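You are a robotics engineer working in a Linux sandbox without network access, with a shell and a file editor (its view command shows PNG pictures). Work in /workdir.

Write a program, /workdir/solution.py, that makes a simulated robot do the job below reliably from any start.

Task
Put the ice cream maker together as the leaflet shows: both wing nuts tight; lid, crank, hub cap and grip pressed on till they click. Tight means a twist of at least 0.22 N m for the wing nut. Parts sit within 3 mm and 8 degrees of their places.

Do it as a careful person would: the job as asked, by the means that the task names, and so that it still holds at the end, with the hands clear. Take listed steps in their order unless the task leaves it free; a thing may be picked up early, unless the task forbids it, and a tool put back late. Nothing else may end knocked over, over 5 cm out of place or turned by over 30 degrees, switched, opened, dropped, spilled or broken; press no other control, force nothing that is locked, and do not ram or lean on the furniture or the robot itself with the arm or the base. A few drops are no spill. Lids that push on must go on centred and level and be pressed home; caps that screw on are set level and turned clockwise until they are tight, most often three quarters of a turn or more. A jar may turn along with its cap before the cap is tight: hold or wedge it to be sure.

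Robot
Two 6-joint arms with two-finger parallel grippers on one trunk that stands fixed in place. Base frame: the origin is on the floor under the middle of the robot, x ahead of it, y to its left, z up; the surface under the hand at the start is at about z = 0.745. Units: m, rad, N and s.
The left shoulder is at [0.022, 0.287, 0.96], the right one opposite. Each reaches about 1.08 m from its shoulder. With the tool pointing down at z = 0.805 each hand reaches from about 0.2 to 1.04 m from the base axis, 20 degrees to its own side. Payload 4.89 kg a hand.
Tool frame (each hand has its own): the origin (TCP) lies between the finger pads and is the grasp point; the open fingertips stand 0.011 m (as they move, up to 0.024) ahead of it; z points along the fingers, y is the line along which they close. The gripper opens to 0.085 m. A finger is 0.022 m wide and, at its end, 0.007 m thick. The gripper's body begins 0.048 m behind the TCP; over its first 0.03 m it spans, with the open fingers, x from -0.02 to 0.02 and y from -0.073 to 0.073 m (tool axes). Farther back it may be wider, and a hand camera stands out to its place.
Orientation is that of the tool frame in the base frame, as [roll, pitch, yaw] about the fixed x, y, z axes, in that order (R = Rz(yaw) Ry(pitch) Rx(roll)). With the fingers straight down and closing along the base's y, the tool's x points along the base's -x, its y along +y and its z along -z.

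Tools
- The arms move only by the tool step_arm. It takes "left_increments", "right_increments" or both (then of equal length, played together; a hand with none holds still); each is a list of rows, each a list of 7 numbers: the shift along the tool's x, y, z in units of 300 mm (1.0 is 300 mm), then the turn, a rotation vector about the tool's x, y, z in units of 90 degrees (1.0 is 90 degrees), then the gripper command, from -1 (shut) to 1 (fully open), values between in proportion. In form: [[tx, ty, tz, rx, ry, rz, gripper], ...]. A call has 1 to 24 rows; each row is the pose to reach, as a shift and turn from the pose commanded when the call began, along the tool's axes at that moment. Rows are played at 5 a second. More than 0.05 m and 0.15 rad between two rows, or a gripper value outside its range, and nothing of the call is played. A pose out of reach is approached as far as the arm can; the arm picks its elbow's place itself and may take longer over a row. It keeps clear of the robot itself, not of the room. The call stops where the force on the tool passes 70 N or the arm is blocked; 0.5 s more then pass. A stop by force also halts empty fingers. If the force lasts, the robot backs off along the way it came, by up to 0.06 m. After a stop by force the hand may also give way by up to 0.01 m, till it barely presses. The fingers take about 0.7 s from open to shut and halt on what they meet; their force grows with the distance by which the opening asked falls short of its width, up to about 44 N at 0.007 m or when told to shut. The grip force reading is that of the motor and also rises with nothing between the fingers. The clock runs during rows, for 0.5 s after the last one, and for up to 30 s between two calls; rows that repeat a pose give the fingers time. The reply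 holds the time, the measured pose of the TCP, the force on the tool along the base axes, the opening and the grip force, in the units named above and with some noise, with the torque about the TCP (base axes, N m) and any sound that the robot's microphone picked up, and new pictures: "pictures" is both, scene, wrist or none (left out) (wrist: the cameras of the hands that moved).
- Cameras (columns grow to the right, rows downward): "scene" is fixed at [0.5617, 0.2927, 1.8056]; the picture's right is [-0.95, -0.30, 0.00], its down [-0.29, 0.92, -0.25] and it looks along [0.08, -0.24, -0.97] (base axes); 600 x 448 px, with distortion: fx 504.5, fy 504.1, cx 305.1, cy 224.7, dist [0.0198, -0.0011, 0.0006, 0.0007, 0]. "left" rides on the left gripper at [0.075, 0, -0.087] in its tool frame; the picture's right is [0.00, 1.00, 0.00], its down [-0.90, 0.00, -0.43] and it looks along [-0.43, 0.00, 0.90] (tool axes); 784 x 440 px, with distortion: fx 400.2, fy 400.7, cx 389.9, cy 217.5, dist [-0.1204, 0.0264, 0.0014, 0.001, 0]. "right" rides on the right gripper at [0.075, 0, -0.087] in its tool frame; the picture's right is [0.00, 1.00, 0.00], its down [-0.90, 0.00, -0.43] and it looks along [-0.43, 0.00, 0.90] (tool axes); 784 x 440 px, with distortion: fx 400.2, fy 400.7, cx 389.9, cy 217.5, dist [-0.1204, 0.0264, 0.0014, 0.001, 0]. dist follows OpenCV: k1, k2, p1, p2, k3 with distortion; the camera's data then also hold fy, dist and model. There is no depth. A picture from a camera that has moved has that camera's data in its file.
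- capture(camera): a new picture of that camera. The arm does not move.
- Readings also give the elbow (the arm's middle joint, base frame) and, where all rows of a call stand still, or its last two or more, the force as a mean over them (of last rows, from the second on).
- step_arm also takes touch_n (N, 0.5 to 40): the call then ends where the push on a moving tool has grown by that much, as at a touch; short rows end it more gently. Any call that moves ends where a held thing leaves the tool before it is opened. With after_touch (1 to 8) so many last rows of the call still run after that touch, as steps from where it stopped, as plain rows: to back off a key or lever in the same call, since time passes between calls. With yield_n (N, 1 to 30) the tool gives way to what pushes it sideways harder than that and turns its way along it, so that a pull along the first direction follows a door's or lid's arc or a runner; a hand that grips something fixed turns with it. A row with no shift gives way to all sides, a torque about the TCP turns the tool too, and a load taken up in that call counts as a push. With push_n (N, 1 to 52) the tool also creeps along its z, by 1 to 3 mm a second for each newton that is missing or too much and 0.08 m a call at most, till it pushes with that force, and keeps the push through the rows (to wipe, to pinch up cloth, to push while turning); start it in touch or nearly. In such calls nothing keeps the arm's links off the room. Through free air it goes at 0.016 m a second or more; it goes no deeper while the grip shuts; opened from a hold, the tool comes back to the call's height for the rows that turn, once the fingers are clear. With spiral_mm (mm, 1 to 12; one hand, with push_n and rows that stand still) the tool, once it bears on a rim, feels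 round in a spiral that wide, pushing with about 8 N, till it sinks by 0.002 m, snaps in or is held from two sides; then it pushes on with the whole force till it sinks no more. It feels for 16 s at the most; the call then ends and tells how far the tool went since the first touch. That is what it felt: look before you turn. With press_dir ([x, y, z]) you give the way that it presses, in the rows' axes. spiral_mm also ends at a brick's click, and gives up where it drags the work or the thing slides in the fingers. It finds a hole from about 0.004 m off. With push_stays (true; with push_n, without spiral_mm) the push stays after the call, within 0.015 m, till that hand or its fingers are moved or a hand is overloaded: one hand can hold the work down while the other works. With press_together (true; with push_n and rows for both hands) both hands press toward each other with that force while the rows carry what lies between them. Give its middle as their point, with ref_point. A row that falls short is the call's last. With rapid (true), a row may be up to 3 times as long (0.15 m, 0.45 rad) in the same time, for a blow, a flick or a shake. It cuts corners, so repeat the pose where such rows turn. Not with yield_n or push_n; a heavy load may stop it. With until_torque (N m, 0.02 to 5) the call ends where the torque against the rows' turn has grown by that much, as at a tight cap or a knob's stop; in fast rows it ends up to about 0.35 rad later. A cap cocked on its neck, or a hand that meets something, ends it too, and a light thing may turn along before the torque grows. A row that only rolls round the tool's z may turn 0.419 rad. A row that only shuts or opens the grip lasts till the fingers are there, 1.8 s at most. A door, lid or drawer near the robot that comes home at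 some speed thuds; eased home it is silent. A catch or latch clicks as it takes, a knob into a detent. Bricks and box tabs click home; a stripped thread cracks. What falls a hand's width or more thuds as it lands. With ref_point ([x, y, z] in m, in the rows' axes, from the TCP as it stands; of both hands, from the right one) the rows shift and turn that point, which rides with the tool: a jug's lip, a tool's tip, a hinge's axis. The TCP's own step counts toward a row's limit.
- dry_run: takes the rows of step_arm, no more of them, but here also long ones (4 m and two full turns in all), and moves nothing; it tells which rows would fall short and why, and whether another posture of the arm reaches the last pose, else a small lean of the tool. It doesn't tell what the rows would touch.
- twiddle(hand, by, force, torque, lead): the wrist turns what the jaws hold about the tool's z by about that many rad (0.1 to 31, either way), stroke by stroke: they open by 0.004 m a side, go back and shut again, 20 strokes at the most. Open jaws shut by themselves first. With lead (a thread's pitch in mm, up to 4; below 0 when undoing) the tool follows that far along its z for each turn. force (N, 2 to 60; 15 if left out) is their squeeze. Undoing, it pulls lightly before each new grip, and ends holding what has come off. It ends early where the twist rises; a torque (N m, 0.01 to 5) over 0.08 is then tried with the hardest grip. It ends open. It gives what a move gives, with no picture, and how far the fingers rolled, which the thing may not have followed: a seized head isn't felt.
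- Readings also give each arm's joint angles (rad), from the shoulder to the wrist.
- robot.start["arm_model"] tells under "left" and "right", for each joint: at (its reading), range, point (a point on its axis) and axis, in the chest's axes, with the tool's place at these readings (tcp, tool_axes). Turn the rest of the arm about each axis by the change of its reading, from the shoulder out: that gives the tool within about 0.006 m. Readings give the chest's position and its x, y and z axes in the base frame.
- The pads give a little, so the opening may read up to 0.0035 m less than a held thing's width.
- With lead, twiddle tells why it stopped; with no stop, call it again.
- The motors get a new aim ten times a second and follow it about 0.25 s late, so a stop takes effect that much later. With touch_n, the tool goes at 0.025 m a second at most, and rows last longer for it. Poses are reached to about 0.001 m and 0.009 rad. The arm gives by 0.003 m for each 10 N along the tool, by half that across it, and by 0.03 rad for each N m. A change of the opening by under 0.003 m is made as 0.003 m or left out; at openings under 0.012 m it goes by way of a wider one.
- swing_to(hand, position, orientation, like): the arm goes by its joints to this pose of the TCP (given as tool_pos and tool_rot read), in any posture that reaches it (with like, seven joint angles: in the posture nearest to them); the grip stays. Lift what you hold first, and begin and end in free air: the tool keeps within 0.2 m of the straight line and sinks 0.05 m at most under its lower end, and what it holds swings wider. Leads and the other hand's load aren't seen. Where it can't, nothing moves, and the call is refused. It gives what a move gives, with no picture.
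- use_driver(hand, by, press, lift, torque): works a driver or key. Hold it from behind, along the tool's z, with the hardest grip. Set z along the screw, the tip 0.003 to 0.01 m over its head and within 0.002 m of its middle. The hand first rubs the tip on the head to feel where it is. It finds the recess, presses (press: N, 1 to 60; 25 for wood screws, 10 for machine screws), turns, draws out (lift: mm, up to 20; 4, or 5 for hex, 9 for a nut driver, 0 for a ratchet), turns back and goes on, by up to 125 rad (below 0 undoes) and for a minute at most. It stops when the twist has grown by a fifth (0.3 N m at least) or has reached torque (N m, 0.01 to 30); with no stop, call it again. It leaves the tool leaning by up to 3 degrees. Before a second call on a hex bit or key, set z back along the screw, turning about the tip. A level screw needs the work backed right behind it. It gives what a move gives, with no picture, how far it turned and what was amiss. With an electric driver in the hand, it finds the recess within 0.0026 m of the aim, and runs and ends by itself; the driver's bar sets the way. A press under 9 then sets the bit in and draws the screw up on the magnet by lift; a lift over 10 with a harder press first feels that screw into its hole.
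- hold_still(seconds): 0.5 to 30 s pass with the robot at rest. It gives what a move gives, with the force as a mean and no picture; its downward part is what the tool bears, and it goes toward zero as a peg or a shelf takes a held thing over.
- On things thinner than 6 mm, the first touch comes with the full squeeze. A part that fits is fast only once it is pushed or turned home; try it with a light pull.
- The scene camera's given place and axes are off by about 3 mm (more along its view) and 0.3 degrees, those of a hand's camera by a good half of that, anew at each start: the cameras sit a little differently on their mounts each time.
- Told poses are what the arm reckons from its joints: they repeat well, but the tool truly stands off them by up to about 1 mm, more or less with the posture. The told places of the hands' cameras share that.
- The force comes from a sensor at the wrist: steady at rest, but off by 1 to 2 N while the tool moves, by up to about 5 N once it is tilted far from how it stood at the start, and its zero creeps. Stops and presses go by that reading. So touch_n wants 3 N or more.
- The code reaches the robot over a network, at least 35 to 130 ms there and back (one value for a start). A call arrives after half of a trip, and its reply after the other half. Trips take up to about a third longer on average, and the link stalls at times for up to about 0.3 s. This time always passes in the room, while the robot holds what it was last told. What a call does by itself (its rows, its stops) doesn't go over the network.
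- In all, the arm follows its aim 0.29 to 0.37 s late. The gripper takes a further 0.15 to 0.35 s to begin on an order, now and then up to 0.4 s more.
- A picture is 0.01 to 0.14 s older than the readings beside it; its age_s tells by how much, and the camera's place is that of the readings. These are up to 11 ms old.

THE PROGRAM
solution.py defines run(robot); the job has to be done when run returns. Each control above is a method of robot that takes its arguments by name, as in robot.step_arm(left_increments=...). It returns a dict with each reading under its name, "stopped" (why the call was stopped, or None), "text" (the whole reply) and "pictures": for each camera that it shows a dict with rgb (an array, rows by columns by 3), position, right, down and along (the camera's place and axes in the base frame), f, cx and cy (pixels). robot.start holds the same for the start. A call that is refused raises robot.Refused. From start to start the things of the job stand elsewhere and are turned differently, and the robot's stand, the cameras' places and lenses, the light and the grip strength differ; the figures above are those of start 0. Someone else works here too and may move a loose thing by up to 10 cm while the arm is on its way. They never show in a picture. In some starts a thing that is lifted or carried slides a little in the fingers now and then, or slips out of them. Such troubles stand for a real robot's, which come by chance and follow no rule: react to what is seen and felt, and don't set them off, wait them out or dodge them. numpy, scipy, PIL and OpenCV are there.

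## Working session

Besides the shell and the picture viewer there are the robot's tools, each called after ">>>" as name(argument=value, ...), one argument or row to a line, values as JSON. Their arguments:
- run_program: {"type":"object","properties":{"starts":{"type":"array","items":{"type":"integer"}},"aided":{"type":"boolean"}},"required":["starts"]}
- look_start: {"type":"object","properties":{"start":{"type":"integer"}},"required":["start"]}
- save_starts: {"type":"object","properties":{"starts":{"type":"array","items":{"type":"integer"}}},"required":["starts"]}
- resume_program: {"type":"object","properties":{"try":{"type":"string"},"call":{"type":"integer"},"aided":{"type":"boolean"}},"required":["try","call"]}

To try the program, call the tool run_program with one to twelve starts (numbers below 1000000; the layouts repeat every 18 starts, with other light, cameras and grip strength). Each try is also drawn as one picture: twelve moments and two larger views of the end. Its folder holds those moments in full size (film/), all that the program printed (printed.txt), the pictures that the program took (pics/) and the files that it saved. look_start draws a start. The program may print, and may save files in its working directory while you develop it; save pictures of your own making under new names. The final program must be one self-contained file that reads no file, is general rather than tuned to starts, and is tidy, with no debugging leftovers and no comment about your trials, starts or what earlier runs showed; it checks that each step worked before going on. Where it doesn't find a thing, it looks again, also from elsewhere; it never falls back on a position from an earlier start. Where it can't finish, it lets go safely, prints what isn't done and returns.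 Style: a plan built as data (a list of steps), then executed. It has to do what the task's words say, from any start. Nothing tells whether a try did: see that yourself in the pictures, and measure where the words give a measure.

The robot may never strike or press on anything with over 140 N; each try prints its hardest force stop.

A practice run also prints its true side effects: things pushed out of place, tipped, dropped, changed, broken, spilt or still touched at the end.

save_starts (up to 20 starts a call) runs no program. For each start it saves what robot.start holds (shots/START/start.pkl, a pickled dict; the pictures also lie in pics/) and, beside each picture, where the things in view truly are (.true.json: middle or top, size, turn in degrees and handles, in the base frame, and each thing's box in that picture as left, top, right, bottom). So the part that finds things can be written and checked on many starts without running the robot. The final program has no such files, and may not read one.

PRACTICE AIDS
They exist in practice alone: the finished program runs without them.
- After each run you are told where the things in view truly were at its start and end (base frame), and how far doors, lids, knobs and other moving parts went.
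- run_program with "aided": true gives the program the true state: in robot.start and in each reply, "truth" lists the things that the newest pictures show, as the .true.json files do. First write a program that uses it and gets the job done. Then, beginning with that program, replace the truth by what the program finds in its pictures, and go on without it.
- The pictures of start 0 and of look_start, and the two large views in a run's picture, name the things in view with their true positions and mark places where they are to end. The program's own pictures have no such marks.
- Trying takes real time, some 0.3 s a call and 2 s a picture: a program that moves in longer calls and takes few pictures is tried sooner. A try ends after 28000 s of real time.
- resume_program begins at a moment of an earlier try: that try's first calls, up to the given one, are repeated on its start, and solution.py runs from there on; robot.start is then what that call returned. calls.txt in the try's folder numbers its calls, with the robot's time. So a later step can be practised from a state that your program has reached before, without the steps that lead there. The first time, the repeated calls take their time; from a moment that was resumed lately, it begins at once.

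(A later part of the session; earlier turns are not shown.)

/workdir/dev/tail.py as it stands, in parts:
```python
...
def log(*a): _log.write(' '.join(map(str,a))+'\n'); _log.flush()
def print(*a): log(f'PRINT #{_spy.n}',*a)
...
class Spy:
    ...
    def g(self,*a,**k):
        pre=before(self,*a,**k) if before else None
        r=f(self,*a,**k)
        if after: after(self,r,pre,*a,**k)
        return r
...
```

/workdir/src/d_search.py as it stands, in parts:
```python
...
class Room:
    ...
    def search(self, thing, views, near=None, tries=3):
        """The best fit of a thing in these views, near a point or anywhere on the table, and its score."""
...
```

```bash
cd /workdir; for s in 92 94 121 96 107 101 117; do echo "== $s"; grep -E "PRINT|END|Error" runs/023_start$s/log.txt | cut -c1-200; done; awk '/STEP dasher/{f=1} f' runs/023_start107/log.txt | grep -v " tub #" | cut -c1-210 | head -60
```

```text
== 92
PRINT #644 The ice cream maker is put together.
END t 1287.5 real 1730 cpu 112 MB 519
== 94
PRINT #647 The ice cream maker is put together.
END t 1236.7 real 1668 cpu 107 MB 503
== 121
PRINT #254 first wing nut: the fingers met something on their way to the first wing nut
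PRINT #268 first wing nut: the fingers met something on their way to the first wing nut
PRINT #558 second wing nut: the tub turns along with the nut
PRINT #715 The ice cream maker is put together.
END t 1300.9 real 1719 cpu 119 MB 509
== 96
PRINT #674 The ice cream maker is put together.
END t 1278.0 real 1744 cpu 114 MB 503
== 107
PRINT #155 dasher: the dasher won't go into its place
PRINT #178 dasher: the fingers didn't close on the dasher as they should
PRINT #199 dasher: the fingers didn't close on the dasher as they should
PRINT #220 dasher: the fingers didn't close on the dasher as they should
PRINT #241 dasher: the fingers didn't close on the dasher as they should
PRINT #262 dasher: the fingers didn't close on the dasher as they should
PRINT #283 dasher: the fingers didn't close on the dasher as they should
PRINT #304 dasher: the fingers didn't close on the dasher as they should
PRINT #325 dasher: the fingers didn't close on the dasher as they should
PRINT #346 dasher: the fingers didn't close on the dasher as they should
PRINT #350 Not done: dasher, lid, bridge, bushing, first wing nut, second wing nut, crank, hub cap, grip
END t 669.2 real 810 cpu 108 MB 514
== 101
PRINT #113 lid: the lid slipped out of the fingers
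PRINT #163 lid: the lid slipped out of the fingers
PRINT #276 bridge: the bridge slipped out of the fingers
PRINT #684 crank: the crank slipped out of the fingers
PRINT #726 crank: the fingers didn't close on the crank as they should
PRINT #742 crank: the fingers didn't close on the crank as they should
PRINT #771 crank: the fingers didn't close on the crank as they should
PRINT #787 crank: the fingers didn't close on the crank as they should
PRINT #942 grip: the grip slipped out of the fingers
PRINT #1028 The ice cream maker is put together.
END t 1977.0 real 2433 cpu 352 MB 498
== 117
PRINT #749 The ice cream maker is put together.
END t 1468.5 real 1893 cpu 120 MB 566
STEP dasher t=120.0 #61
 polish #67 dasher share=0.55 [51.5 59.9 53.7] seen=[93.5 92.5 93.2] c=[778.6 196.3 840.8] yaw=150 tilt=0.0 ERR=[ 0.6  0.3 -0.2] true yaw=-30.0 tilt=0
 sight #73 can share=0.75 [78.6 77.7 67.5] seen=[ 89.8 100.   88.2] moved [-0.5  0.1  0. ] c=[767.3  14.5 813. ] yaw=-11 tilt=0.0 ERR=[ 0.3 -0.5  0. ] true yaw=70.0 tilt=0
 take #73 left dasher (0, 0, 152) open=34 cost=0.0 lean 0->0 tilt 0->0 [768.2  14.6 764.5]
   #74 t=142.3 l n=1 p=[732.2 -74.3 931.2] F=[-0.1, -0.9, -1.2] Mz=0.01 w=34.1   
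   #77 t=148.2 l n=10 p=[778.4 196.2 927.7] F=[-0.2, -1.1, -0.9] Mz=0.01 w=34.1 {'touch_n': 5}  
   #78 t=149.8 l n=4 p=[778.3 196.3 919.6] F=[-0.8, -0.4, -0.6] Mz=0.02 w=34.1 {'touch_n': 5}  
   #79 t=151.3 l n=1 p=[778.4 196.3 919.6] F=[-0.5, -0.6, -0.5] Mz=0.03 w=9.6   
 took #79 share=0.61 [60.7] seen=[100.] w=9.6
 gauge #82 share=0.59 [59.1] seen=[94.3] shift [ 0.  -0.1  0.7] turn [ 0. -0. -0.]  c=[767.4  14.9 965.8] yaw=92 tilt=0.4 ERR=[ 0.4 -1.1 -0.2] true yaw=-88.0 tilt=0
   #84 t=161.4 l n=2 p=[ 766.8   15.3 1032.8] F=[-0.4, -0.6, -1.4] Mz=0.0 w=9.6 {'touch_n': 4}  
   #87 t=165.4 l n=7 p=[ 766.9   14.1 1030.1] F=[-0.5, 0.2, -0.7] Mz=-0.01 w=9.6 {'touch_n': 4} the force on the tool changed by as much 
   #88 t=167.4 l n=6 p=[ 766.6   14.3 1029.5] F=[0.0, -0.6, 6.1] Mz=0.02 w=9.6 {'push_n': 7}  
 catch #88 True h=100.2 aim=[0. 0.] foot=[ 0.8 -1.9] contact=[25.3  5.2] F=[ 0.  -0.6  6.1]
   #90 t=169.7 l n=2 p=[ 766.5   14.5 1030. ] F=[0.0, -0.7, 2.2] Mz=0.0 w=9.6 {'touch_n': 4}  
   #91 t=171.0 l n=2 p=[ 766.2   14.5 1031.7] F=[0.6, -0.8, -1.7] Mz=0.0 w=9.6 {'touch_n': 4}  
   #94 t=175.0 l n=7 p=[ 766.    14.6 1030. ] F=[0.0, -0.6, -0.2] Mz=-0.01 w=9.6 {'touch_n': 4} the force on the tool changed by as much 
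   #95 t=177.0 l n=6 p=[ 766.6   14.5 1028.3] F=[0.2, -0.4, 5.5] Mz=-0.03 w=9.6 {'push_n': 7}  
 catch #95 True h=99.0 aim=[-0.7 -0.1] foot=[ 1.4 -2.3] contact=[ 12.6 -10.7] F=[ 0.2 -0.4  5.5]
   #97 t=179.2 l n=2 p=[ 765.6   15.4 1028.8] F=[0.0, -0.4, 2.1] Mz=-0.03 w=9.6 {'touch_n': 4}  
   #98 t=180.4 l n=2 p=[ 765.5   15.3 1031.5] F=[0.6, -1.0, -1.3] Mz=-0.02 w=9.6 {'touch_n': 4}  
   #100 t=183.3 l n=7 p=[ 766.1   14.4 1030. ] F=[0.6, -0.3, -0.2] Mz=-0.02 w=9.6 {'touch_n': 4} the force on the tool changed by as much 
   #101 t=185.3 l n=6 p=[ 766.    14.8 1029.8] F=[0.8, 0.3, 6.6] Mz=-0.01 w=9.6 {'push_n': 7}  
 catch #101 True h=100.5 aim=[-1.2  0.3] foot=[-1.9 -0.8] contact=[-32.1 -39.4] F=[0.8 0.3 6.6]
   #103 t=187.6 l n=2 p=[ 765.9   15.3 1030. ] F=[0.8, -1.3, 1.2] Mz=0.02 w=9.6 {'touch_n': 4}  
   #104 t=188.7 l n=2 p=[ 766.2   16.1 1031.6] F=[-0.5, -0.4, -1.6] Mz=-0.01 w=9.6 {'touch_n': 4}  
   #107 t=192.9 l n=7 p=[ 765.5   15.5 1029.7] F=[0.5, -0.7, -0.6] Mz=0.02 w=9.6 {'touch_n': 4} the force on the tool changed by as much 
   #108 t=194.9 l n=6 p=[ 765.5   15.8 1029.5] F=[0.0, -0.1, 6.4] Mz=0.01 w=9.6 {'push_n': 7}  
 catch #108 True h=100.2 aim=[-0.8  0.9] foot=[-1.7  0. ] contact=[3.9 2.9] F=[ 0.  -0.1  6.4]
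   #110 t=197.2 l n=2 p=[ 765.5   15.2 1029.8] F=[0.6, 0.1, 2.2] Mz=0.01 w=9.6 {'touch_n': 4}  
   #111 t=198.3 l n=2 p=[ 766.7   15.2 1031.9] F=[-0.5, -1.3, -2.1] Mz=0.0 w=9.6 {'touch_n': 4}  
   #113 t=201.2 l n=7 p=[ 765.5   15.1 1030. ] F=[0.1, 0.0, -0.6] Mz=0.03 w=9.6 {'touch_n': 4} the force on the tool changed by as much 
   #114 t=203.2 l n=6 p=[ 765.3   15.3 1029.8] F=[-0.1, 0.4, 6.4] Mz=0.02 w=9.6 {'push_n': 7}  
 catch #114 True h=100.5 aim=[-1.3  0.4] foot=[-2.1 -0.5] contact=[  3.2 -43.8] F=[-0.1  0.4  6.4]
   #116 t=205.4 l n=2 p=[ 765.3   15.5 1029.9] F=[-1.0, -0.3, 1.7] Mz=-0.03 w=9.6 {'touch_n': 4}  
   #117 t=206.6 l n=2 p=[ 766.3   15.8 1031.6] F=[0.1, -0.8, -1.4] Mz=-0.01 w=9.6 {'touch_n': 4}  
   #120 t=210.7 l n=7 p=[ 765.8   15.6 1029.8] F=[0.0, -0.2, -0.7] Mz=0.01 w=9.6 {'touch_n': 4} the force on the tool changed by as much 
   #121 t=212.6 l n=6 p=[ 765.7   16.  1029.6] F=[-0.5, 0.5, 6.1] Mz=0.0 w=9.6 {'push_n': 7}  
 catch #121 True h=100.3 aim=[-1.4  1.1] foot=[-1.8  0.3] contact=[ 10.5 -47.6] F=[-0.5  0.5  6.1]
   #123 t=214.9 l n=2 p=[ 765.5   16.1 1029.7] F=[-0.6, -1.6, 2.1] Mz=0.02 w=9.6 {'touch_n': 4}  
   #124 t=216.1 l n=2 p=[ 765.1   17.3 1031.6] F=[0.1, -0.1, -1.5] Mz=-0.01 w=9.6 {'touch_n': 4}  
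   #127 t=220.4 l n=7 p=[ 764.9   16.8 1029.3] F=[0.5, 0.1, 0.3] Mz=-0.01 w=9.6 {'touch_n': 4} the force on the tool changed by as much 
   #128 t=222.3 l n=6 p=[ 764.6   17.1 1029.2] F=[0.1, 0.4, 6.4] Mz=-0.01 w=9.6 {'push_n': 7}  
 catch #128 True h=99.9 aim=[-1.5  1.8] foot=[-1.8  1.5] contact=[ -3.2 -45.7] F=[0.1 0.4 6.4]
   #130 t=224.6 l n=2 p=[ 765.4   16.7 1029.4] F=[-0.4, -0.8, 2.1] Mz=-0.03 w=9.6 {'touch_n': 4}  
   #131 t=225.8 l n=2 p=[ 766.1   17.7 1032.2] F=[-0.2, -0.2, -1.2] Mz=-0.01 w=9.6 {'touch_n': 4}  
   #133 t=228.7 l n=7 p=[ 765.9   16.3 1029.7] F=[-0.2, -0.3, -0.5] Mz=0.01 w=9.6 {'touch_n': 4} the force on the tool changed by as much 
   #134 t=230.7 l n=6 p=[ 766.1   16.9 1029.5] F=[0.0, 0.5, 7.4] Mz=0.0 w=9.6 {'push_n': 7}  
 catch #134 True h=100.2 aim=[-1.5  2.5] foot=[-1.3  1.1] contact=[  9.8 -48.1] F=[0.  0.5 7.4]
   #136 t=233.0 l n=2 p=[ 765.6   18.1 1029.2] F=[-0.3, -1.5, 2.3] Mz=-0.03 w=9.6 {'touch_n': 4}  
   #137 t=234.1 l n=2 p=[ 765.6   18.1 1031.6] F=[0.0, -0.4, -1.7] Mz=0.02 w=9.6 {'touch_n': 4}  
   #140 t=238.3 l n=7 p=[ 765.8   17.3 1029.4] F=[0.4, -0.4, -0.5] Mz=0.03 w=9.6 {'touch_n': 4} the force on the tool changed by as much 
   #141 t=240.2 l n=6 p=[ 765.7   18.1 1029.3] F=[-1.0, -0.3, 6.6] Mz=0.0 w=9.6 {'push_n': 7}  
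 catch #141 True h=100.0 aim=[-1.6  3.2] foot=[-0.9  2.2] contact=[-11.4 -22.5] F=[-1.  -0.3  6.6]
   #143 t=242.5 l n=2 p=[ 766.4   18.2 1029.2] F=[-0.6, -1.1, 0.8] Mz=-0.03 w=9.6 {'touch_n': 4}  
   #144 t=243.7 l n=2 p=[ 765.4   18.9 1032. ] F=[0.6, -0.3, -1.7] Mz=0.0 w=9.6 {'touch_n': 4}  
   #146 t=246.6 l n=7 p=[ 766.5   18.4 1029.9] F=[0.1, -0.8, -0.6] Mz=0.01 w=9.6 {'touch_n': 4} the force on the tool changed by as much 
   #147 t=248.6 l n=6 p=[ 765.7   18.3 1029.5] F=[-1.1, -1.1, 5.8] Mz=-0.01 w=9.6 {'push_n': 7}  
 catch #147 True h=100.2 aim=[-1.3  3.8] foot=[0.1 3.5] contact=[52.  36.7] F=[-1.1 -1.1  5.8]
   #149 t=250.9 l n=2 p=[ 765.9   18.5 1029.8] F=[-0.3, -1.8, 2.1] Mz=-0.05 w=9.6 {'touch_n': 4}  
```

```bash
cd /workdir && python - <<'EOF'
import glob,re,numpy as np
def vec(s,k): return np.array(re.search(k+r'=\[([^]]*)\]',s).group(1).split(),float)
for f in sorted(glob.glob('runs/02*/log.txt')):
    L=open(f).read().split('\n'); can=g=None; out=[]; ins=False
    for l in L:
        if l.startswith('STEP'): ins='dasher' in l
        if not ins: continue
        if l.startswith(' sight') and 'ERR' in l: can=vec(l,'ERR')
        if l.startswith(' gauge') and 'ERR' in l: g=vec(l,'ERR'); gt=re.search(r'tilt=([\d.]+) ERR',l).group(1)
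        if l.startswith(' catch') and can is not None and g is not None:
            ft=vec(l,'foot'); true=ft-g[:2]+can[:2]
            out.append(f"{'X' if 'True' in l else 'ok'}({true[0]:.1f},{true[1]:.1f})"+(f"c{vec(l,'contact').round().astype(int).tolist()}" if 'True' in l else ''))
    if out: print(f[5:-8],' '.join(out[:7]))
EOF
awk '/PRINT #155/{f=1} f' runs/023_start107/log.txt | grep -v " tub #" | cut -c1-210 | head -24; grep -B8 "PRINT #155" runs/023_start107/log.txt | cut -c1-200
```

```text
020_start55 ok(0.5,-0.5)
020_start56 ok(-1.0,0.8)
020_start59 X(-0.4,-1.8)c[6, -46] ok(0.8,0.1)
020_start66 ok(0.0,-1.3)
020_start71 X(1.2,-1.4)c[17, -42] X(0.7,-0.5)c[28, -66] X(-2.0,-0.4)c[-55, -29] ok(0.1,0.4)
021_start72 ok(-1.6,-0.3)
021_start74 X(-2.2,1.3)c[-21, 37] ok(0.1,0.6)
021_start75 ok(-0.0,0.0)
021_start76 ok(-0.6,-0.6)
021_start78 ok(0.0,0.9)
021_start85 ok(0.2,-0.5)
021_start86 ok(0.7,-1.0)
022_start103 ok(0.8,0.1)
022_start106 X(-0.8,-0.1)c[-17, -2] ok(-0.1,0.3)
022_start92 X(-0.5,1.0)c[-10, 53] X(-1.1,1.2)c[-37, -10] ok(1.0,1.5)
022_start94 X(-0.1,1.0)c[31, 16] X(-0.6,1.8)c[-14, 56] ok(-1.2,0.9)
022_start97 X(-1.1,-0.5)c[-4, -27] ok(-0.6,0.9)
022_start98 ok(-0.9,1.0)
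022_start99 ok(-0.8,0.5)
023_start101 ok(0.8,0.4)
023_start107 X(0.7,-1.3)c[25, 5] X(1.3,-1.7)c[13, -11] X(-2.0,-0.2)c[-32, -39] X(-1.8,0.6)c[4, 3] X(-2.2,0.1)c[3, -44] X(-1.9,0.9)c[10, -48] X(-1.9,2.1)c[-3, -46]
023_start117 ok(-0.2,-0.6)
023_start121 ok(0.8,0.2)
023_start92 X(0.3,0.9)c[5, 38] X(2.2,-1.9)c[24, 3] ok(-0.5,-0.8)
023_start94 ok(-0.1,0.9)
023_start96 X(0.2,-2.3)c[-16, -10] X(2.0,-0.3)c[42, -50] X(0.3,-0.6)c[-17, -44] ok(-1.4,0.6)
PRINT #155 dasher: the dasher won't go into its place
   #156 t=260.3 l n=20 p=[ 764.2   16.9 1029.1] F=[-0.5, 0.1, 0.4] Mz=0.01 w=9.6 {'touch_n': 4} the force on the tool changed by as much 
   #157 t=261.6 l n=1 p=[ 764.2   16.9 1029.1] F=[-0.2, -0.5, -0.7] Mz=0.01 w=21.6   
   #159 t=265.1 l n=1 p=[ 764.1   17.  1079. ] F=[-0.1, -0.7, -1.2] Mz=-0.01 w=85.2   
STEP dasher t=266.3 #160
 sight #164 can share=0.63 [53.8 71.7] seen=[43.2 47.5] moved [1.2 0.2 0. ] c=[768.2  14.9 813. ] yaw=-11 tilt=0.0 ERR=[ 0.2 -0.1  0. ] true yaw=71.0 tilt=0
 examine #164 share=0.12 [ 9.1 14.2] seen=[61.6 58.8] off [ 1.4 -0.9  0.5] c=[768.9  15.4 851. ] yaw=95 tilt=1.0 ERR=[ 75.9  -1.6 -30. ] true yaw=-92.0 tilt=79
 sight #171 can share=0.59 [54.2 49.6 71.8] seen=[51.2 53.5 54.1] moved [-0.  0.  0.] c=[768.7  14.5 812.7] yaw=-11 tilt=0.0 ERR=[ 0.7 -0.5 -0.3] true yaw=71.0 tilt=0
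 examine #171 share=0.15 [14.4  5.6 21. ] seen=[100.   35.9  61.8] off [0.5 0.7 3.7] c=[769.9  14.3 853.9] yaw=88 tilt=0.8 ERR=[ 76.9  -2.7 -27.1] true yaw=-92.0 tilt=79
 take #171 left dasher (0, 0, 152) open=34 cost=0.0 lean 0->0 tilt 0->0 [768.7  14.5 764.2]
   #172 t=292.9 l n=1 p=[844.3  88.1 944.2] F=[-0.1, -0.7, -1.1] Mz=0.0 w=33.5   
   #175 t=301.1 l n=10 p=[ 765.6   16.1 1036.7] F=[0.2, -0.5, -0.4] Mz=0.03 w=33.5 {'touch_n': 5}  
   #176 t=302.6 l n=4 p=[ 764.6   16.9 1028.6] F=[-0.2, -0.3, -0.8] Mz=0.0 w=33.5 {'touch_n': 5}  
   #177 t=304.2 l n=1 p=[ 764.6   16.9 1028.5] F=[-0.4, -0.2, -0.4] Mz=0.01 w=0.0   
   #178 t=305.7 l n=1 p=[ 764.6   16.9 1028.6] F=[-0.1, -0.2, -0.5] Mz=0.01 w=34.1   
PRINT #178 dasher: the fingers didn't close on the dasher as they should
   #180 t=309.0 l n=1 p=[ 764.8   16.9 1063. ] F=[-0.3, -0.5, -1.0] Mz=-0.02 w=84.8   
STEP dasher t=310.2 #181
 sight #185 can share=0.56 [43.5 68.8] seen=[59.3 56.4] moved [-0.2  0.1  0. ] c=[768.4  14.7 812.8] yaw=-11 tilt=0.0 ERR=[ 0.4 -0.3 -0.2] true yaw=71.0 tilt=0
 examine #185 share=0.12 [10.5 14.3] seen=[58.1 49.2] off [ 2.   1.3 -2. ] c=[769.7  15.4 848.3] yaw=87 tilt=0.6 ERR=[ 76.7  -1.6 -32.7] true yaw=-92.0 tilt=79
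 sight #192 can share=0.58 [56.4 45.2 72.1] seen=[49.6 53.9 57.4] moved [ 0.1 -0.2  0. ] c=[768.5  14.5 812.8] yaw=-11 tilt=0.0 ERR=[ 0.5 -0.5 -0.2] true yaw=71.0 tilt=0
 examine #192 share=0.11 [10.5  4.6 15.8] seen=[97.  35.  61.8] off [ 2.8 -1.5  3.7] c=[769.4  14.7 854. ] yaw=91 tilt=1.7 ERR=[ 76.4  -2.3 -27. ] true yaw=-92.0 tilt=79
 take #192 left dasher (0, 0, 152) open=34 cost=0.0 lean 0->0 tilt 0->0 [768.5  14.5 764.3]
   #193 t=337.1 l n=1 p=[844.9  87.4 943.3] F=[0.3, 0.0, -1.1] Mz=0.01 w=34.5   
   #147 t=248.6 l n=6 p=[ 765.7   18.3 1029.5] F=[-1.1, -1.1, 5.8] Mz=-0.01 w=9.6 {'push_n': 7}  
 catch #147 True h=100.2 aim=[-1.3  3.8] foot=[0.1 3.5] contact=[52.  36.7] F=[-1.1 -1.1  5.8]
   #149 t=250.9 l n=2 p=[ 765.9   18.5 1029.8] F=[-0.3, -1.8, 2.1] Mz=-0.05 w=9.6 {'touch_n': 4}  
   #150 t=252.0 l n=2 p=[ 764.4   18.2 1031.5] F=[-0.1, -0.7, -1.3] Mz=0.0 w=9.6 {'touch_n': 4}  
   #152 t=255.0 l n=7 p=[ 765.4   18.5 1029.9] F=[-0.4, -0.4, -0.2] Mz=0.03 w=9.6 {'touch_n': 4} the force on the tool changed by as much 
   #153 t=256.9 l n=6 p=[ 765.2   18.4 1029.6] F=[-0.7, -0.2, 5.8] Mz=0.03 w=9.6 {'push_n': 7}  
 catch #153 True h=100.3 aim=[-1.9  3.4] foot=[-0.4  4.3] contact=[39.7 19.9] F=[-0.7 -0.2  5.8]
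   #155 t=259.2 l n=2 p=[ 764.3   16.9 1029.1] F=[-0.1, 0.1, 1.6] Mz=0.04 w=9.6 {'touch_n': 4}  
PRINT #155 dasher: the dasher won't go into its place
```

```bash
cd /workdir && awk '/STEP first wing nut/{f=1} /PRINT #268/{print; exit} f' runs/023_start121/log.txt | grep -v " tub #\| sight" | cut -c1-200; echo; grep -B14 -A40 "PRINT #558" runs/023_start121/log.txt | grep -v " tub #\| sight\|touch_n': 5" | cut -c1-200
```

```text
STEP first wing nut t=432.0 #243
 polish #250 first wing nut share=0.49 [45.1 51.  52.2] seen=[100. 100. 100.] c=[ 561.7 -212.5  754. ] yaw=52 tilt=89.5 ERR=[ 0.7  0.5 -0. ] true yaw=-128.0 tilt=90
 take #250 right first wing nut (0, 0, 13) open=49 cost=39.1 lean 0->65 tilt 90->25 [ 726.3 -254.   758.8]
   #251 t=446.7 r n=1 p=[ 545.5 -120.4  815.7] F=[-0.2, -0.1, -0.1] Mz=0.0 w=49.2   
   #254 t=451.9 r n=10 p=[ 553.1 -206.2  776.3] F=[-0.8, -0.1, 0.7] Mz=0.02 w=49.2 {'touch_n': 5} the force on the tool changed by as mu 
PRINT #254 first wing nut: the fingers met something on their way to the first wing nut
   #256 t=454.8 r n=1 p=[ 552.9 -206.2  811.7] F=[0.4, -0.1, -0.3] Mz=-0.01 w=85.2   
STEP first wing nut t=456.9 #257
 polish #263 first wing nut share=0.47 [45.2 50.6 45.7] seen=[100. 100. 100.] c=[ 561.6 -212.4  754. ] yaw=52 tilt=89.6 ERR=[ 0.6  0.6 -0. ] true yaw=-128.0 tilt=90
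 take #263 right first wing nut (0, 0, 13) open=49 cost=39.0 lean 0->65 tilt 90->25 [ 726.3 -254.   758.8]
   #264 t=467.5 r n=1 p=[ 614.5 -293.5  815.6] F=[0.0, 0.3, -0.3] Mz=0.0 w=49.2   
   #267 t=472.6 r n=10 p=[ 553.3 -206.   776.2] F=[-0.1, 0.1, 0.3] Mz=0.01 w=49.2 {'touch_n': 5}  
   #268 t=473.7 r n=4 p=[ 553.8 -205.8  775.9] F=[-0.1, 0.1, 0.9] Mz=0.0 w=49.2 {'touch_n': 5} the force on the tool changed by as muc 
PRINT #268 first wing nut: the fingers met something on their way to the first wing nut

   #531 t=996.1 r n=1 p=[804.6 -21.2 930.8] F=[-0.2, -0.7, -0.2] Mz=0.0 w=57.6   
   #534 t=1001.6 r n=1 p=[804.5 -21.1 930.8] F=[0.5, -0.6, 2.4] Mz=-0.01 w=43.2   
   #535 t=1006.8 r n=13 p=[804.5 -20.9 930.5] F=[1.5, -0.1, 0.2] Mz=-0.01 w=43.2 {'until_torque': 0.1}  
   #536 t=1011.0 r n=12 p=[804.6 -20.8 930.2] F=[0.1, -0.5, 0.1] Mz=-0.04 w=43.2 {'until_torque': 0.1}  
 stroke #536 p=[804.7 -20.8 898.9] M=-0.03 F=[ 0.1 -0.5  0.1] w=43.2 False
   #537 t=1012.5 r n=1 p=[803.8 -21.1 930.1] F=[0.5, -0.9, 0.4] Mz=0.0 w=57.6   
   #541 t=1019.0 r n=1 p=[804.6 -21.  930. ] F=[-0.1, -0.9, 0.2] Mz=0.01 w=43.2   
   #542 t=1023.8 r n=13 p=[804.5 -20.7 929.7] F=[-0.1, -0.5, 0.3] Mz=-0.03 w=43.2 {'until_torque': 0.1}  
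   #543 t=1027.3 r n=12 p=[804.5 -20.8 929.6] F=[3.0, 0.6, 0.0] Mz=0.02 w=43.2 {'until_torque': 0.1}  
 stroke #544 p=[804.8 -20.8 898.1] M=0.01 F=[ 1.7 -0.1  0.1] w=43.2 False
   #545 t=1029.5 r n=1 p=[804.9 -20.9 930.4] F=[-0.1, -0.3, -0.5] Mz=0.0 w=57.6   
   #549 t=1036.1 r n=1 p=[804.9 -20.8 928.9] F=[0.4, 0.0, 0.3] Mz=-0.01 w=43.2   
   #550 t=1039.3 r n=13 p=[805.  -21.4 928.4] F=[1.5, -2.9, 0.1] Mz=0.04 w=43.2 {'until_torque': 0.1}  
   #552 t=1041.9 r n=12 p=[804.9 -21.6 928.3] F=[0.6, -0.5, 0.4] Mz=-0.13 w=43.2 {'until_torque': 0.1} the torque grew by the amount asked; th 
PRINT #558 second wing nut: the tub turns along with the nut
   #559 t=1050.3 r n=19 p=[804.6 -21.7 928. ] F=[-0.4, 0.6, 0.3] Mz=-0.05 w=42.4 {'touch_n': 4} the force on the tool changed by as muc 
   #560 t=1051.6 r n=1 p=[804.6 -21.7 928. ] F=[-0.1, 0.1, 0.1] Mz=0.0 w=54.8   
   #562 t=1054.5 r n=1 p=[804.8 -21.8 963.3] F=[-0.1, -0.1, -0.4] Mz=-0.02 w=85.2   
STEP second wing nut t=1055.9 #563
 examine #567 share=0.54 [53.5 54.1] seen=[97.2 97.1] off [-0.2 -0.2  0.7] c=[805.2 -20.7 907.8] yaw=-161 tilt=0.4 ERR=[0.2 0.3 0.8] true yaw=20.0 tilt=0
 take #567 right second wing nut (0, 0, 13) open=67 cost=0.4 lean 0->0 tilt 0->0 [805.5 -20.6 897.2]
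   #568 t=1064.8 r n=1 p=[780.9  66.7 958.7] F=[0.2, -0.4, -0.5] Mz=0.0 w=67.2   
   #573 t=1074.5 r n=1 p=[804.8 -20.7 929.5] F=[-3.5, -1.4, 1.4] Mz=0.04 w=43.2   
 took #573 share=0.58 [58.3] seen=[95.1] w=43.2
   #574 t=1076.3 r n=6 p=[804.7 -20.7 929.6] F=[0.4, -0.1, 2.9] Mz=0.04 w=43.2 {'push_n': 3}  
   #575 t=1077.1 r n=9 p=[804.8 -20.7 929.5] F=[1.7, -0.1, -0.1] Mz=-0.32 w=43.2 {'until_torque': 0.1, 'push_n': 3} the torque grew by the amount asked; th 
 tighten #577 [0.31, 0.37] True
 stroke #577 p=[804.  -21.8 898. ] M=0.37 F=[-5.  -4.8  1.4] w=43.2 True
 finished #577 h=0.8 sounds=
   #578 t=1081.6 r n=1 p=[803.4 -22.4 929.4] F=[-0.2, -0.4, 0.4] Mz=0.01 w=55.2   
   #580 t=1084.6 r n=1 p=[804.1 -21.2 964.3] F=[-0.2, -1.0, 0.2] Mz=-0.01 w=85.2   
 examine #584 share=0.55 [51.7 57.9] seen=[96.7 97.1] off [-0.3 -0.2  0.9] c=[804.2 -21.8 907.9] yaw=-165 tilt=0.5 ERR=[0.2 1.2 0.9] true yaw=15.0 tilt=0
STEP crank t=1090.2 #584
 polish #590 crank share=0.60 [49.  69.1 61.8] seen=[100.   97.3 100. ] c=[ 641.  -237.5  776.5] yaw=-90 tilt=6.1 ERR=[1.  0.5 0.5] true yaw=-90.0 tilt=5
 take #596 right crank (0, 0, 12) open=50 cost=0.4 lean 6->0 tilt 6->0 [712.6  -9.3 906.1]
   #597 t=1108.3 r n=1 p=[683.5  76.3 986.7] F=[0.0, -0.6, 0.0] Mz=0.02 w=50.0   
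   #602 t=1118.5 r n=1 p=[ 641.  -206.6  784.9] F=[-0.1, 1.1, 0.1] Mz=0.01 w=26.0   
 took #602 share=0.69 [69.4] seen=[99.2] w=26.0
 gauge #606 share=0.45 [45.1] seen=[95.7] shift [0.1 0.2 1.9] turn [0.  0.3 0. ]  c=[680.5  -5.5 974.4] yaw=172 tilt=0.2 ERR=[ 1.5 -0.5 -0.6] true yaw=172.0 tilt=2
   #608 t=1129.9 r n=2 p=[710.7  -8.5 968.6] F=[0.1, -0.7, 0.1] Mz=0.01 w=26.0 {'touch_n': 4}  
   #609 t=1132.0 r n=7 p=[711.4  -9.5 960.3] F=[0.2, -0.4, -0.7] Mz=0.02 w=26.0 {'touch_n': 4}  
 ledge #609 31 calls=2 off=[ 0.5 -0.4] h=25.9
   #610 t=1133.6 r n=5 p=[711.   -9.6 939.9] F=[0.0, 0.1, -0.4] Mz=0.01 w=26.0 {'touch_n': 4}  
   #611 t=1135.2 r n=14 p=[711.6  -9.2 936.5] F=[-0.2, -1.2, 0.6] Mz=0.02 w=26.0 {'touch_n': 4} the force on the tool changed by as muc 
```

```bash
cd /workdir && awk '/PRINT #684/{f=1} /STEP grip/{exit} f' runs/023_start101/log.txt | grep -v " tub #\| sight\|touch_n': 5\|w=8[45]" | cut -c1-200; grep -A22 "STEP hub cap" runs/022_start97/log.txt | tail -14 | cut -c1-200
```

```text
PRINT #684 crank: the crank slipped out of the fingers
STEP crank t=1386.2 #687
survey #713 t=1416.1 tub:2 crank:2 cap:1 grip:1 tub=[770.2  30.6 827. ] yaw=-100 true=[-99.0] boards=[[77.0, -24.0], [80.0, 33.0]]
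 polish #719 crank share=0.55 [58.7 54.6 51.8] seen=[100. 100. 100.] c=[ 772.2 -179.5  767. ] yaw=-120 tilt=90.4 ERR=[ 1.2 -0.5  0. ] true yaw=-120.0 tilt=90
 take #719 right crank (66, 0, 37) open=31 cost=19.7 lean 10->55 tilt 90->25 [ 732.8 -167.2  760.5]
   #720 t=1452.3 r n=1 p=[ 875.8 -181.2  846.5] F=[0.0, 0.1, 0.8] Mz=-0.02 w=31.2   
   #725 t=1462.0 r n=1 p=[ 769.7 -219.   788.6] F=[-0.1, 0.3, 3.7] Mz=0.02 w=0.0   
   #726 t=1463.5 r n=1 p=[ 769.4 -218.8  787.7] F=[-0.5, 0.2, 0.3] Mz=-0.01 w=30.7   
PRINT #726 crank: the fingers didn't close on the crank as they should
STEP crank t=1468.7 #729
 polish #735 crank share=0.56 [58.2 57.7 51.2] seen=[100. 100. 100.] c=[ 767.4 -176.8  767. ] yaw=-123 tilt=90.5 ERR=[ 1.4 -0.8  0. ] true yaw=-123.0 tilt=90
 take #735 right crank (66, 0, 37) open=31 cost=19.7 lean 10->56 tilt 90->25 [ 732.8 -167.2  760.5]
   #736 t=1480.9 r n=1 p=[ 874.6 -179.9  846.6] F=[0.0, 0.2, 0.5] Mz=-0.01 w=31.2   
   #741 t=1491.1 r n=1 p=[ 763.2 -215.8  789.2] F=[0.1, 0.1, 1.0] Mz=-0.01 w=0.0  the held thing left the tool; the comma 
   #742 t=1492.6 r n=1 p=[ 763.2 -215.8  789.2] F=[-0.4, 0.2, 0.1] Mz=-0.02 w=30.7   
PRINT #742 crank: the fingers didn't close on the crank as they should
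STEP crank t=1497.9 #745
 polish #751 crank share=0.54 [56.6 58.4 48.4] seen=[100. 100. 100.] c=[ 762.2 -174.5  767. ] yaw=-124 tilt=90.6 ERR=[ 1.2 -0.5  0. ] true yaw=-124.0 tilt=90
 drag #751 crank [ 762.2 -174.5  767. ]
   #752 t=1509.8 r n=1 p=[ 871.7 -176.9  847.1] F=[-0.1, 0.1, 0.6] Mz=-0.02 w=0.0   
   #754 t=1515.2 r n=5 p=[ 761.6 -173.7  806.4] F=[-0.3, -0.1, 1.2] Mz=-0.04 w=0.0 {'touch_n': 4}  
   #755 t=1517.1 r n=9 p=[ 761.4 -173.9  799.2] F=[-0.1, -0.1, 1.4] Mz=-0.01 w=0.0 {'touch_n': 3} the force on the tool changed by as muc 
   #756 t=1521.0 r n=16 p=[ 772.2 -173.6  800.3] F=[-2.1, -1.3, 3.9] Mz=-0.01 w=0.0 {'push_n': 4}  
 dragged #758 crank [ 774.2 -174.5  767. ]
 polish #764 crank share=0.54 [56.5 57.3 49.4] seen=[100. 100. 100.] c=[ 767.5 -170.9  767.1] yaw=-124 tilt=90.6 ERR=[ 0.5 -0.9  0.1] true yaw=-124.0 tilt=90
 take #764 right crank (66, 0, 37) open=31 cost=19.8 lean 10->56 tilt 91->25 [ 732.8 -167.2  760.5]
   #765 t=1535.3 r n=1 p=[ 877.6 -174.4  846.7] F=[-0.4, -0.7, 0.4] Mz=-0.02 w=31.2   
   #770 t=1545.1 r n=1 p=[ 762.6 -208.9  788.6] F=[0.0, 0.1, 1.3] Mz=0.0 w=0.0  the held thing left the tool; the comma 
   #771 t=1546.4 r n=1 p=[ 762.6 -208.9  788.6] F=[-0.3, 0.1, 0.3] Mz=0.0 w=30.7   
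PRINT #771 crank: the fingers didn't close on the crank as they should
STEP crank t=1551.7 #774
 polish #780 crank share=0.56 [58.7 55.3 53.9] seen=[100.   99.6 100. ] c=[ 762.2 -165.6  766.9] yaw=-125 tilt=90.7 ERR=[ 1.2 -0.6 -0.1] true yaw=-125.0 tilt=90
 take #780 right crank (66, 0, 37) open=31 cost=19.8 lean 10->56 tilt 91->25 [ 732.8 -167.2  760.5]
   #781 t=1563.6 r n=1 p=[ 872.2 -169.6  846.3] F=[-0.4, -0.2, 0.1] Mz=-0.02 w=31.2   
   #786 t=1573.3 r n=1 p=[ 757.5 -203.5  788.5] F=[0.0, -0.4, 3.6] Mz=0.0 w=0.0   
   #787 t=1574.8 r n=1 p=[ 756.7 -204.1  787.6] F=[0.1, 0.3, 0.1] Mz=0.02 w=30.7   
PRINT #787 crank: the fingers didn't close on the crank as they should
STEP crank t=1580.2 #790
 polish #796 crank share=0.53 [56.  54.  49.4] seen=[100. 100. 100.] c=[ 757.  -160.5  767.4] yaw=-126 tilt=90.7 ERR=[ 1.  -0.5  0.4] true yaw=-126.0 tilt=90
 drag #796 crank [ 757.  -160.5  767.4]
   #797 t=1591.8 r n=1 p=[ 866.7 -164.1  847.2] F=[0.0, 0.0, 0.0] Mz=-0.03 w=0.0   
   #799 t=1596.6 r n=5 p=[ 756.5 -159.9  806.7] F=[0.4, 0.1, 0.6] Mz=-0.03 w=0.0 {'touch_n': 4}  
   #800 t=1598.7 r n=9 p=[ 756.4 -159.   799.7] F=[-0.3, -0.1, 1.5] Mz=-0.05 w=0.0 {'touch_n': 3} the force on the tool changed by as muc 
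   #801 t=1602.6 r n=16 p=[ 756.2 -198.6  799.6] F=[0.0, 1.9, 2.9] Mz=-0.04 w=0.0 {'push_n': 4}  
 dragged #803 crank [ 757.  -200.5  767.4]
 polish #809 crank share=0.55 [53.7 55.5 56.2] seen=[100.  100.   98.8] c=[ 756.  -199.3  767.3] yaw=-126 tilt=89.0 ERR=[ 1.  -0.3  0.3] true yaw=-126.0 tilt=90
 take #809 right crank (66, 0, 37) open=31 cost=5.4 lean 50->40 tilt 89->12 [ 725.  -163.9  757.7]
   #810 t=1616.9 r n=1 p=[699.4 -91.6 843.7] F=[0.8, -0.2, 1.2] Mz=-0.01 w=30.5   
   #816 t=1629.2 r n=1 p=[ 755.4 -242.2  786. ] F=[-1.5, -0.5, -0.2] Mz=-0.11 w=7.9   
 took #816 share=0.58 [58.4] seen=[100.] w=7.9
 gauge #819 share=0.54 [53.8] seen=[89.4] shift [-0.4 -0.  -0.5] turn [ 0. -1. -0.]  c=[ 724.3 -200.2  798.2] yaw=-90 tilt=12.1 ERR=[ 0.3 -0.2  1.2] true yaw=-90.0 tilt=12
   #820 t=1636.7 r n=5 p=[ 705.9 -238.3  798.9] F=[1.1, -0.9, 0.2] Mz=0.07 w=7.9 {'touch_n': 4}  
   #821 t=1638.9 r n=10 p=[ 704.9 -239.2  791. ] F=[1.8, -0.4, 1.9] Mz=0.05 w=7.9 {'touch_n': 3} the force on the tool changed by as muc 
   #822 t=1640.1 r n=1 p=[ 704.6 -238.4  791.1] F=[1.5, -0.8, 1.0] Mz=0.07 w=19.7   
 polish #830 crank share=0.59 [60.5 56.9 60.6] seen=[100. 100. 100.] c=[ 725.9 -199.9  773.7] yaw=-92 tilt=13.3 ERR=[0.9 0.1 0.7] true yaw=-91.0 tilt=13
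 take #836 right crank (0, 0, 12) open=36 cost=3.0 lean 13->0 tilt 13->0 [771.   30.  906.5]
   #837 t=1661.1 r n=1 p=[ 754.4   19.3 1004. ] F=[0.2, -0.1, 0.5] Mz=0.0 w=36.7   
   #842 t=1671.1 r n=1 p=[ 727.2 -169.1  785.9] F=[-0.4, -0.5, 0.6] Mz=-0.02 w=25.9   
 took #842 share=0.79 [79.4] seen=[100.] w=25.9
 gauge #845 share=0.37 [36.9] seen=[94.8] shift [-0.1  0.2  1.3] turn [ 0.  -0.6  0. ]  c=[765.4  -0.4 974.1] yaw=-99 tilt=0.3 ERR=[ 1.4 -0.4  0.1] true yaw=-99.0 tilt=1
   #847 t=1681.9 r n=2 p=[770.4  31.8 968. ] F=[-0.5, -0.4, 0.1] Mz=0.0 w=25.9 {'touch_n': 4}  
   #850 t=1686.2 r n=7 p=[771.   31.3 959.7] F=[-0.7, 0.1, 0.4] Mz=-0.02 w=25.9 {'touch_n': 4}  
 ledge #850 31 calls=4 off=[ 0.3 -0.1] h=25.8
   #851 t=1687.8 r n=5 p=[771.   31.5 939.7] F=[-0.9, 0.2, 0.5] Mz=-0.01 w=25.9 {'touch_n': 4}  
   #852 t=1689.6 r n=15 p=[770.8  31.3 935.9] F=[-0.7, -0.5, 0.7] Mz=-0.02 w=25.9 {'touch_n': 4} the force on the tool changed by as muc 
 inserted #852 h=2.0
   #853 t=1691.5 r n=6 p=[771.1  31.5 935.6] F=[-1.2, -0.5, 11.4] Mz=-0.02 w=25.9 {'push_n': 12}  
   #854 t=1693.4 r n=6 p=[770.8  31.3 934.3] F=[-3.0, -1.6, 22.3] Mz=-0.01 w=25.9 {'push_n': 22}  {'heard': 'snap'}
 finished #854 h=0.4 sounds=snap
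   #855 t=1694.9 r n=1 p=[771.1  31.5 933.3] F=[-0.2, 0.1, 0.6] Mz=0.02 w=37.7   
 examine #861 share=0.50 [54.7 45.5] seen=[86.2 96.6] off [ 0.3 -0.1  0.5] c=[765.8  -1.2 929.4] yaw=-100 tilt=0.2 ERR=[ 0.8 -0.2  0.4] true yaw=-99.0 tilt=0
STEP hub cap t=1702.3 #861
 polish #867 hub cap share=0.71 [53.5 88.7 69.4] seen=[100. 100. 100.] c=[ 626.5 -387.2  754.2] yaw=68 tilt=0.0 ERR=[ 0.5 -0.2  0.2] true yaw=-147.0 tilt=0
 take #873 right hub cap (0, 0, 6.5) open=46 cost=0.1 lean 0->0 tilt 0->0 [770.8  30.5 927.6]
   #874 t=1722.0 r n=1 p=[ 754.1   19.1 1003.6] F=[0.2, 0.3, 0.6] Mz=-0.01 w=46.3   
   #880 t=1735.2 r n=1 p=[ 626.3 -387.1  772.1] F=[-0.7, 0.3, 0.9] Mz=0.0 w=22.1   
 took #880 share=0.69 [68.8] seen=[100.] w=22.1
 gauge #884 share=0.55 [55.3] seen=[72.7] shift [0.  0.  0.5] turn [-0.  0. -0.]  c=[770.7  30.3 960.8] yaw=156 tilt=0.2 ERR=[ 0.7 -0.7  0.8] true yaw=-152.0 tilt=0
   #886 t=1748.4 r n=2 p=[770.7  30.3 966.9] F=[-0.3, 0.1, 0.1] Mz=-0.03 w=21.6 {'touch_n': 4}  
   #887 t=1750.5 r n=7 p=[770.6  30.5 958.6] F=[0.2, 0.0, 0.0] Mz=-0.01 w=21.6 {'touch_n': 4}  
 ledge #887 9.4 calls=2 off=[-0.1 -0.1] h=4.1
   #888 t=1751.8 r n=13 p=[770.5  30.3 956.7] F=[-0.2, -0.3, 0.8] Mz=-0.01 w=21.6 {'touch_n': 4} the force on the tool changed by as muc 
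 inserted #888 h=2.2
   #889 t=1753.7 r n=6 p=[770.9  30.5 956.5] F=[-1.0, -0.8, 10.9] Mz=-0.02 w=21.6 {'push_n': 12}  
   #890 t=1755.6 r n=6 p=[771.   30.5 956.3] F=[-2.6, -1.9, 21.0] Mz=-0.01 w=21.6 {'push_n': 22}  
   #891 t=1757.3 r n=1 p=[772.1  30.8 955.4] F=[-0.3, -0.1, 0.6] Mz=-0.03 w=33.6   {'heard': 'snap'}
   #894 t=1762.4 r n=1 p=[770.7  30.8 979. ] F=[-0.6, 0.2, -0.4] Mz=-0.03 w=0.0   
   #896 t=1765.8 r n=6 p=[770.5  29.6 979.1] F=[-0.3, 0.0, 0.4] Mz=-0.01 w=0.0 {'touch_n': 4}  
   #897 t=1768.0 r n=9 p=[770.6  30.6 971.6] F=[-0.1, -0.3, 1.0] Mz=-0.02 w=0.0 {'touch_n': 3} the force on the tool changed by as muc 
 finished #897 h=17.1 sounds=snap
 examine #903 share=0.63 [65.4 60.5] seen=[100. 100.] off [0.6 0.1 2.2] c=[771.1  30.8 938.7] yaw=155 tilt=2.3 ERR=[ 1.1 -0.2  0.7] true yaw=-152.0 tilt=0
 took #603 share=0.82 [82.2] seen=[100.] w=22.1
 gauge #607 share=0.65 [64.9] seen=[86.6] shift [-0.   0.  -0.3] turn [ 0. -0.  0.]  c=[717.7  -6.3 960.2] yaw=35 tilt=0.5 ERR=[-1.3 -0.3 -0.8] true yaw=-108.0 tilt=1
 tub #607 share=0.57 [56.6] seen=[39.4] moved [-0.1  0.5 -0.3] 0.00
   #609 t=1145.3 r n=2 p=[717.2  -6.6 966. ] F=[1.0, 0.8, -0.5] Mz=0.0 w=22.1 {'touch_n': 4}  
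   #610 t=1147.4 r n=7 p=[718.   -6.4 957.9] F=[0.4, 1.0, -0.3] Mz=0.0 w=22.1 {'touch_n': 4}  
 ledge #610 9.4 calls=2 off=[0.5 0.1] h=4.1
   #611 t=1148.9 r n=6 p=[717.8  -5.9 956.2] F=[-0.2, 1.0, 1.1] Mz=0.0 w=22.1 {'touch_n': 4} the force on the tool changed by as muc 
 inserted #611 h=2.4
   #612 t=1150.8 r n=6 p=[717.9  -5.7 955.9] F=[-0.7, 0.3, 11.8] Mz=-0.01 w=22.1 {'push_n': 12}  
   #613 t=1152.6 r n=6 p=[718.   -5.9 955.3] F=[-0.7, 0.3, 20.7] Mz=-0.01 w=21.6 {'push_n': 22}  
   #614 t=1154.3 r n=1 p=[718.2  -5.8 954.8] F=[0.7, 0.2, 0.2] Mz=-0.01 w=33.6   {'heard': 'snap'}
   #616 t=1157.5 r n=1 p=[717.4  -6.3 979. ] F=[0.3, 0.7, -0.4] Mz=-0.02 w=85.3   
   #617 t=1159.2 r n=1 p=[717.4  -6.3 979. ] F=[0.4, 0.6, -0.5] Mz=-0.02 w=0.0   
   #619 t=1162.5 r n=6 p=[718.8  -6.  978.3] F=[0.5, -0.3, 0.6] Mz=0.01 w=0.0 {'touch_n': 4}  
```

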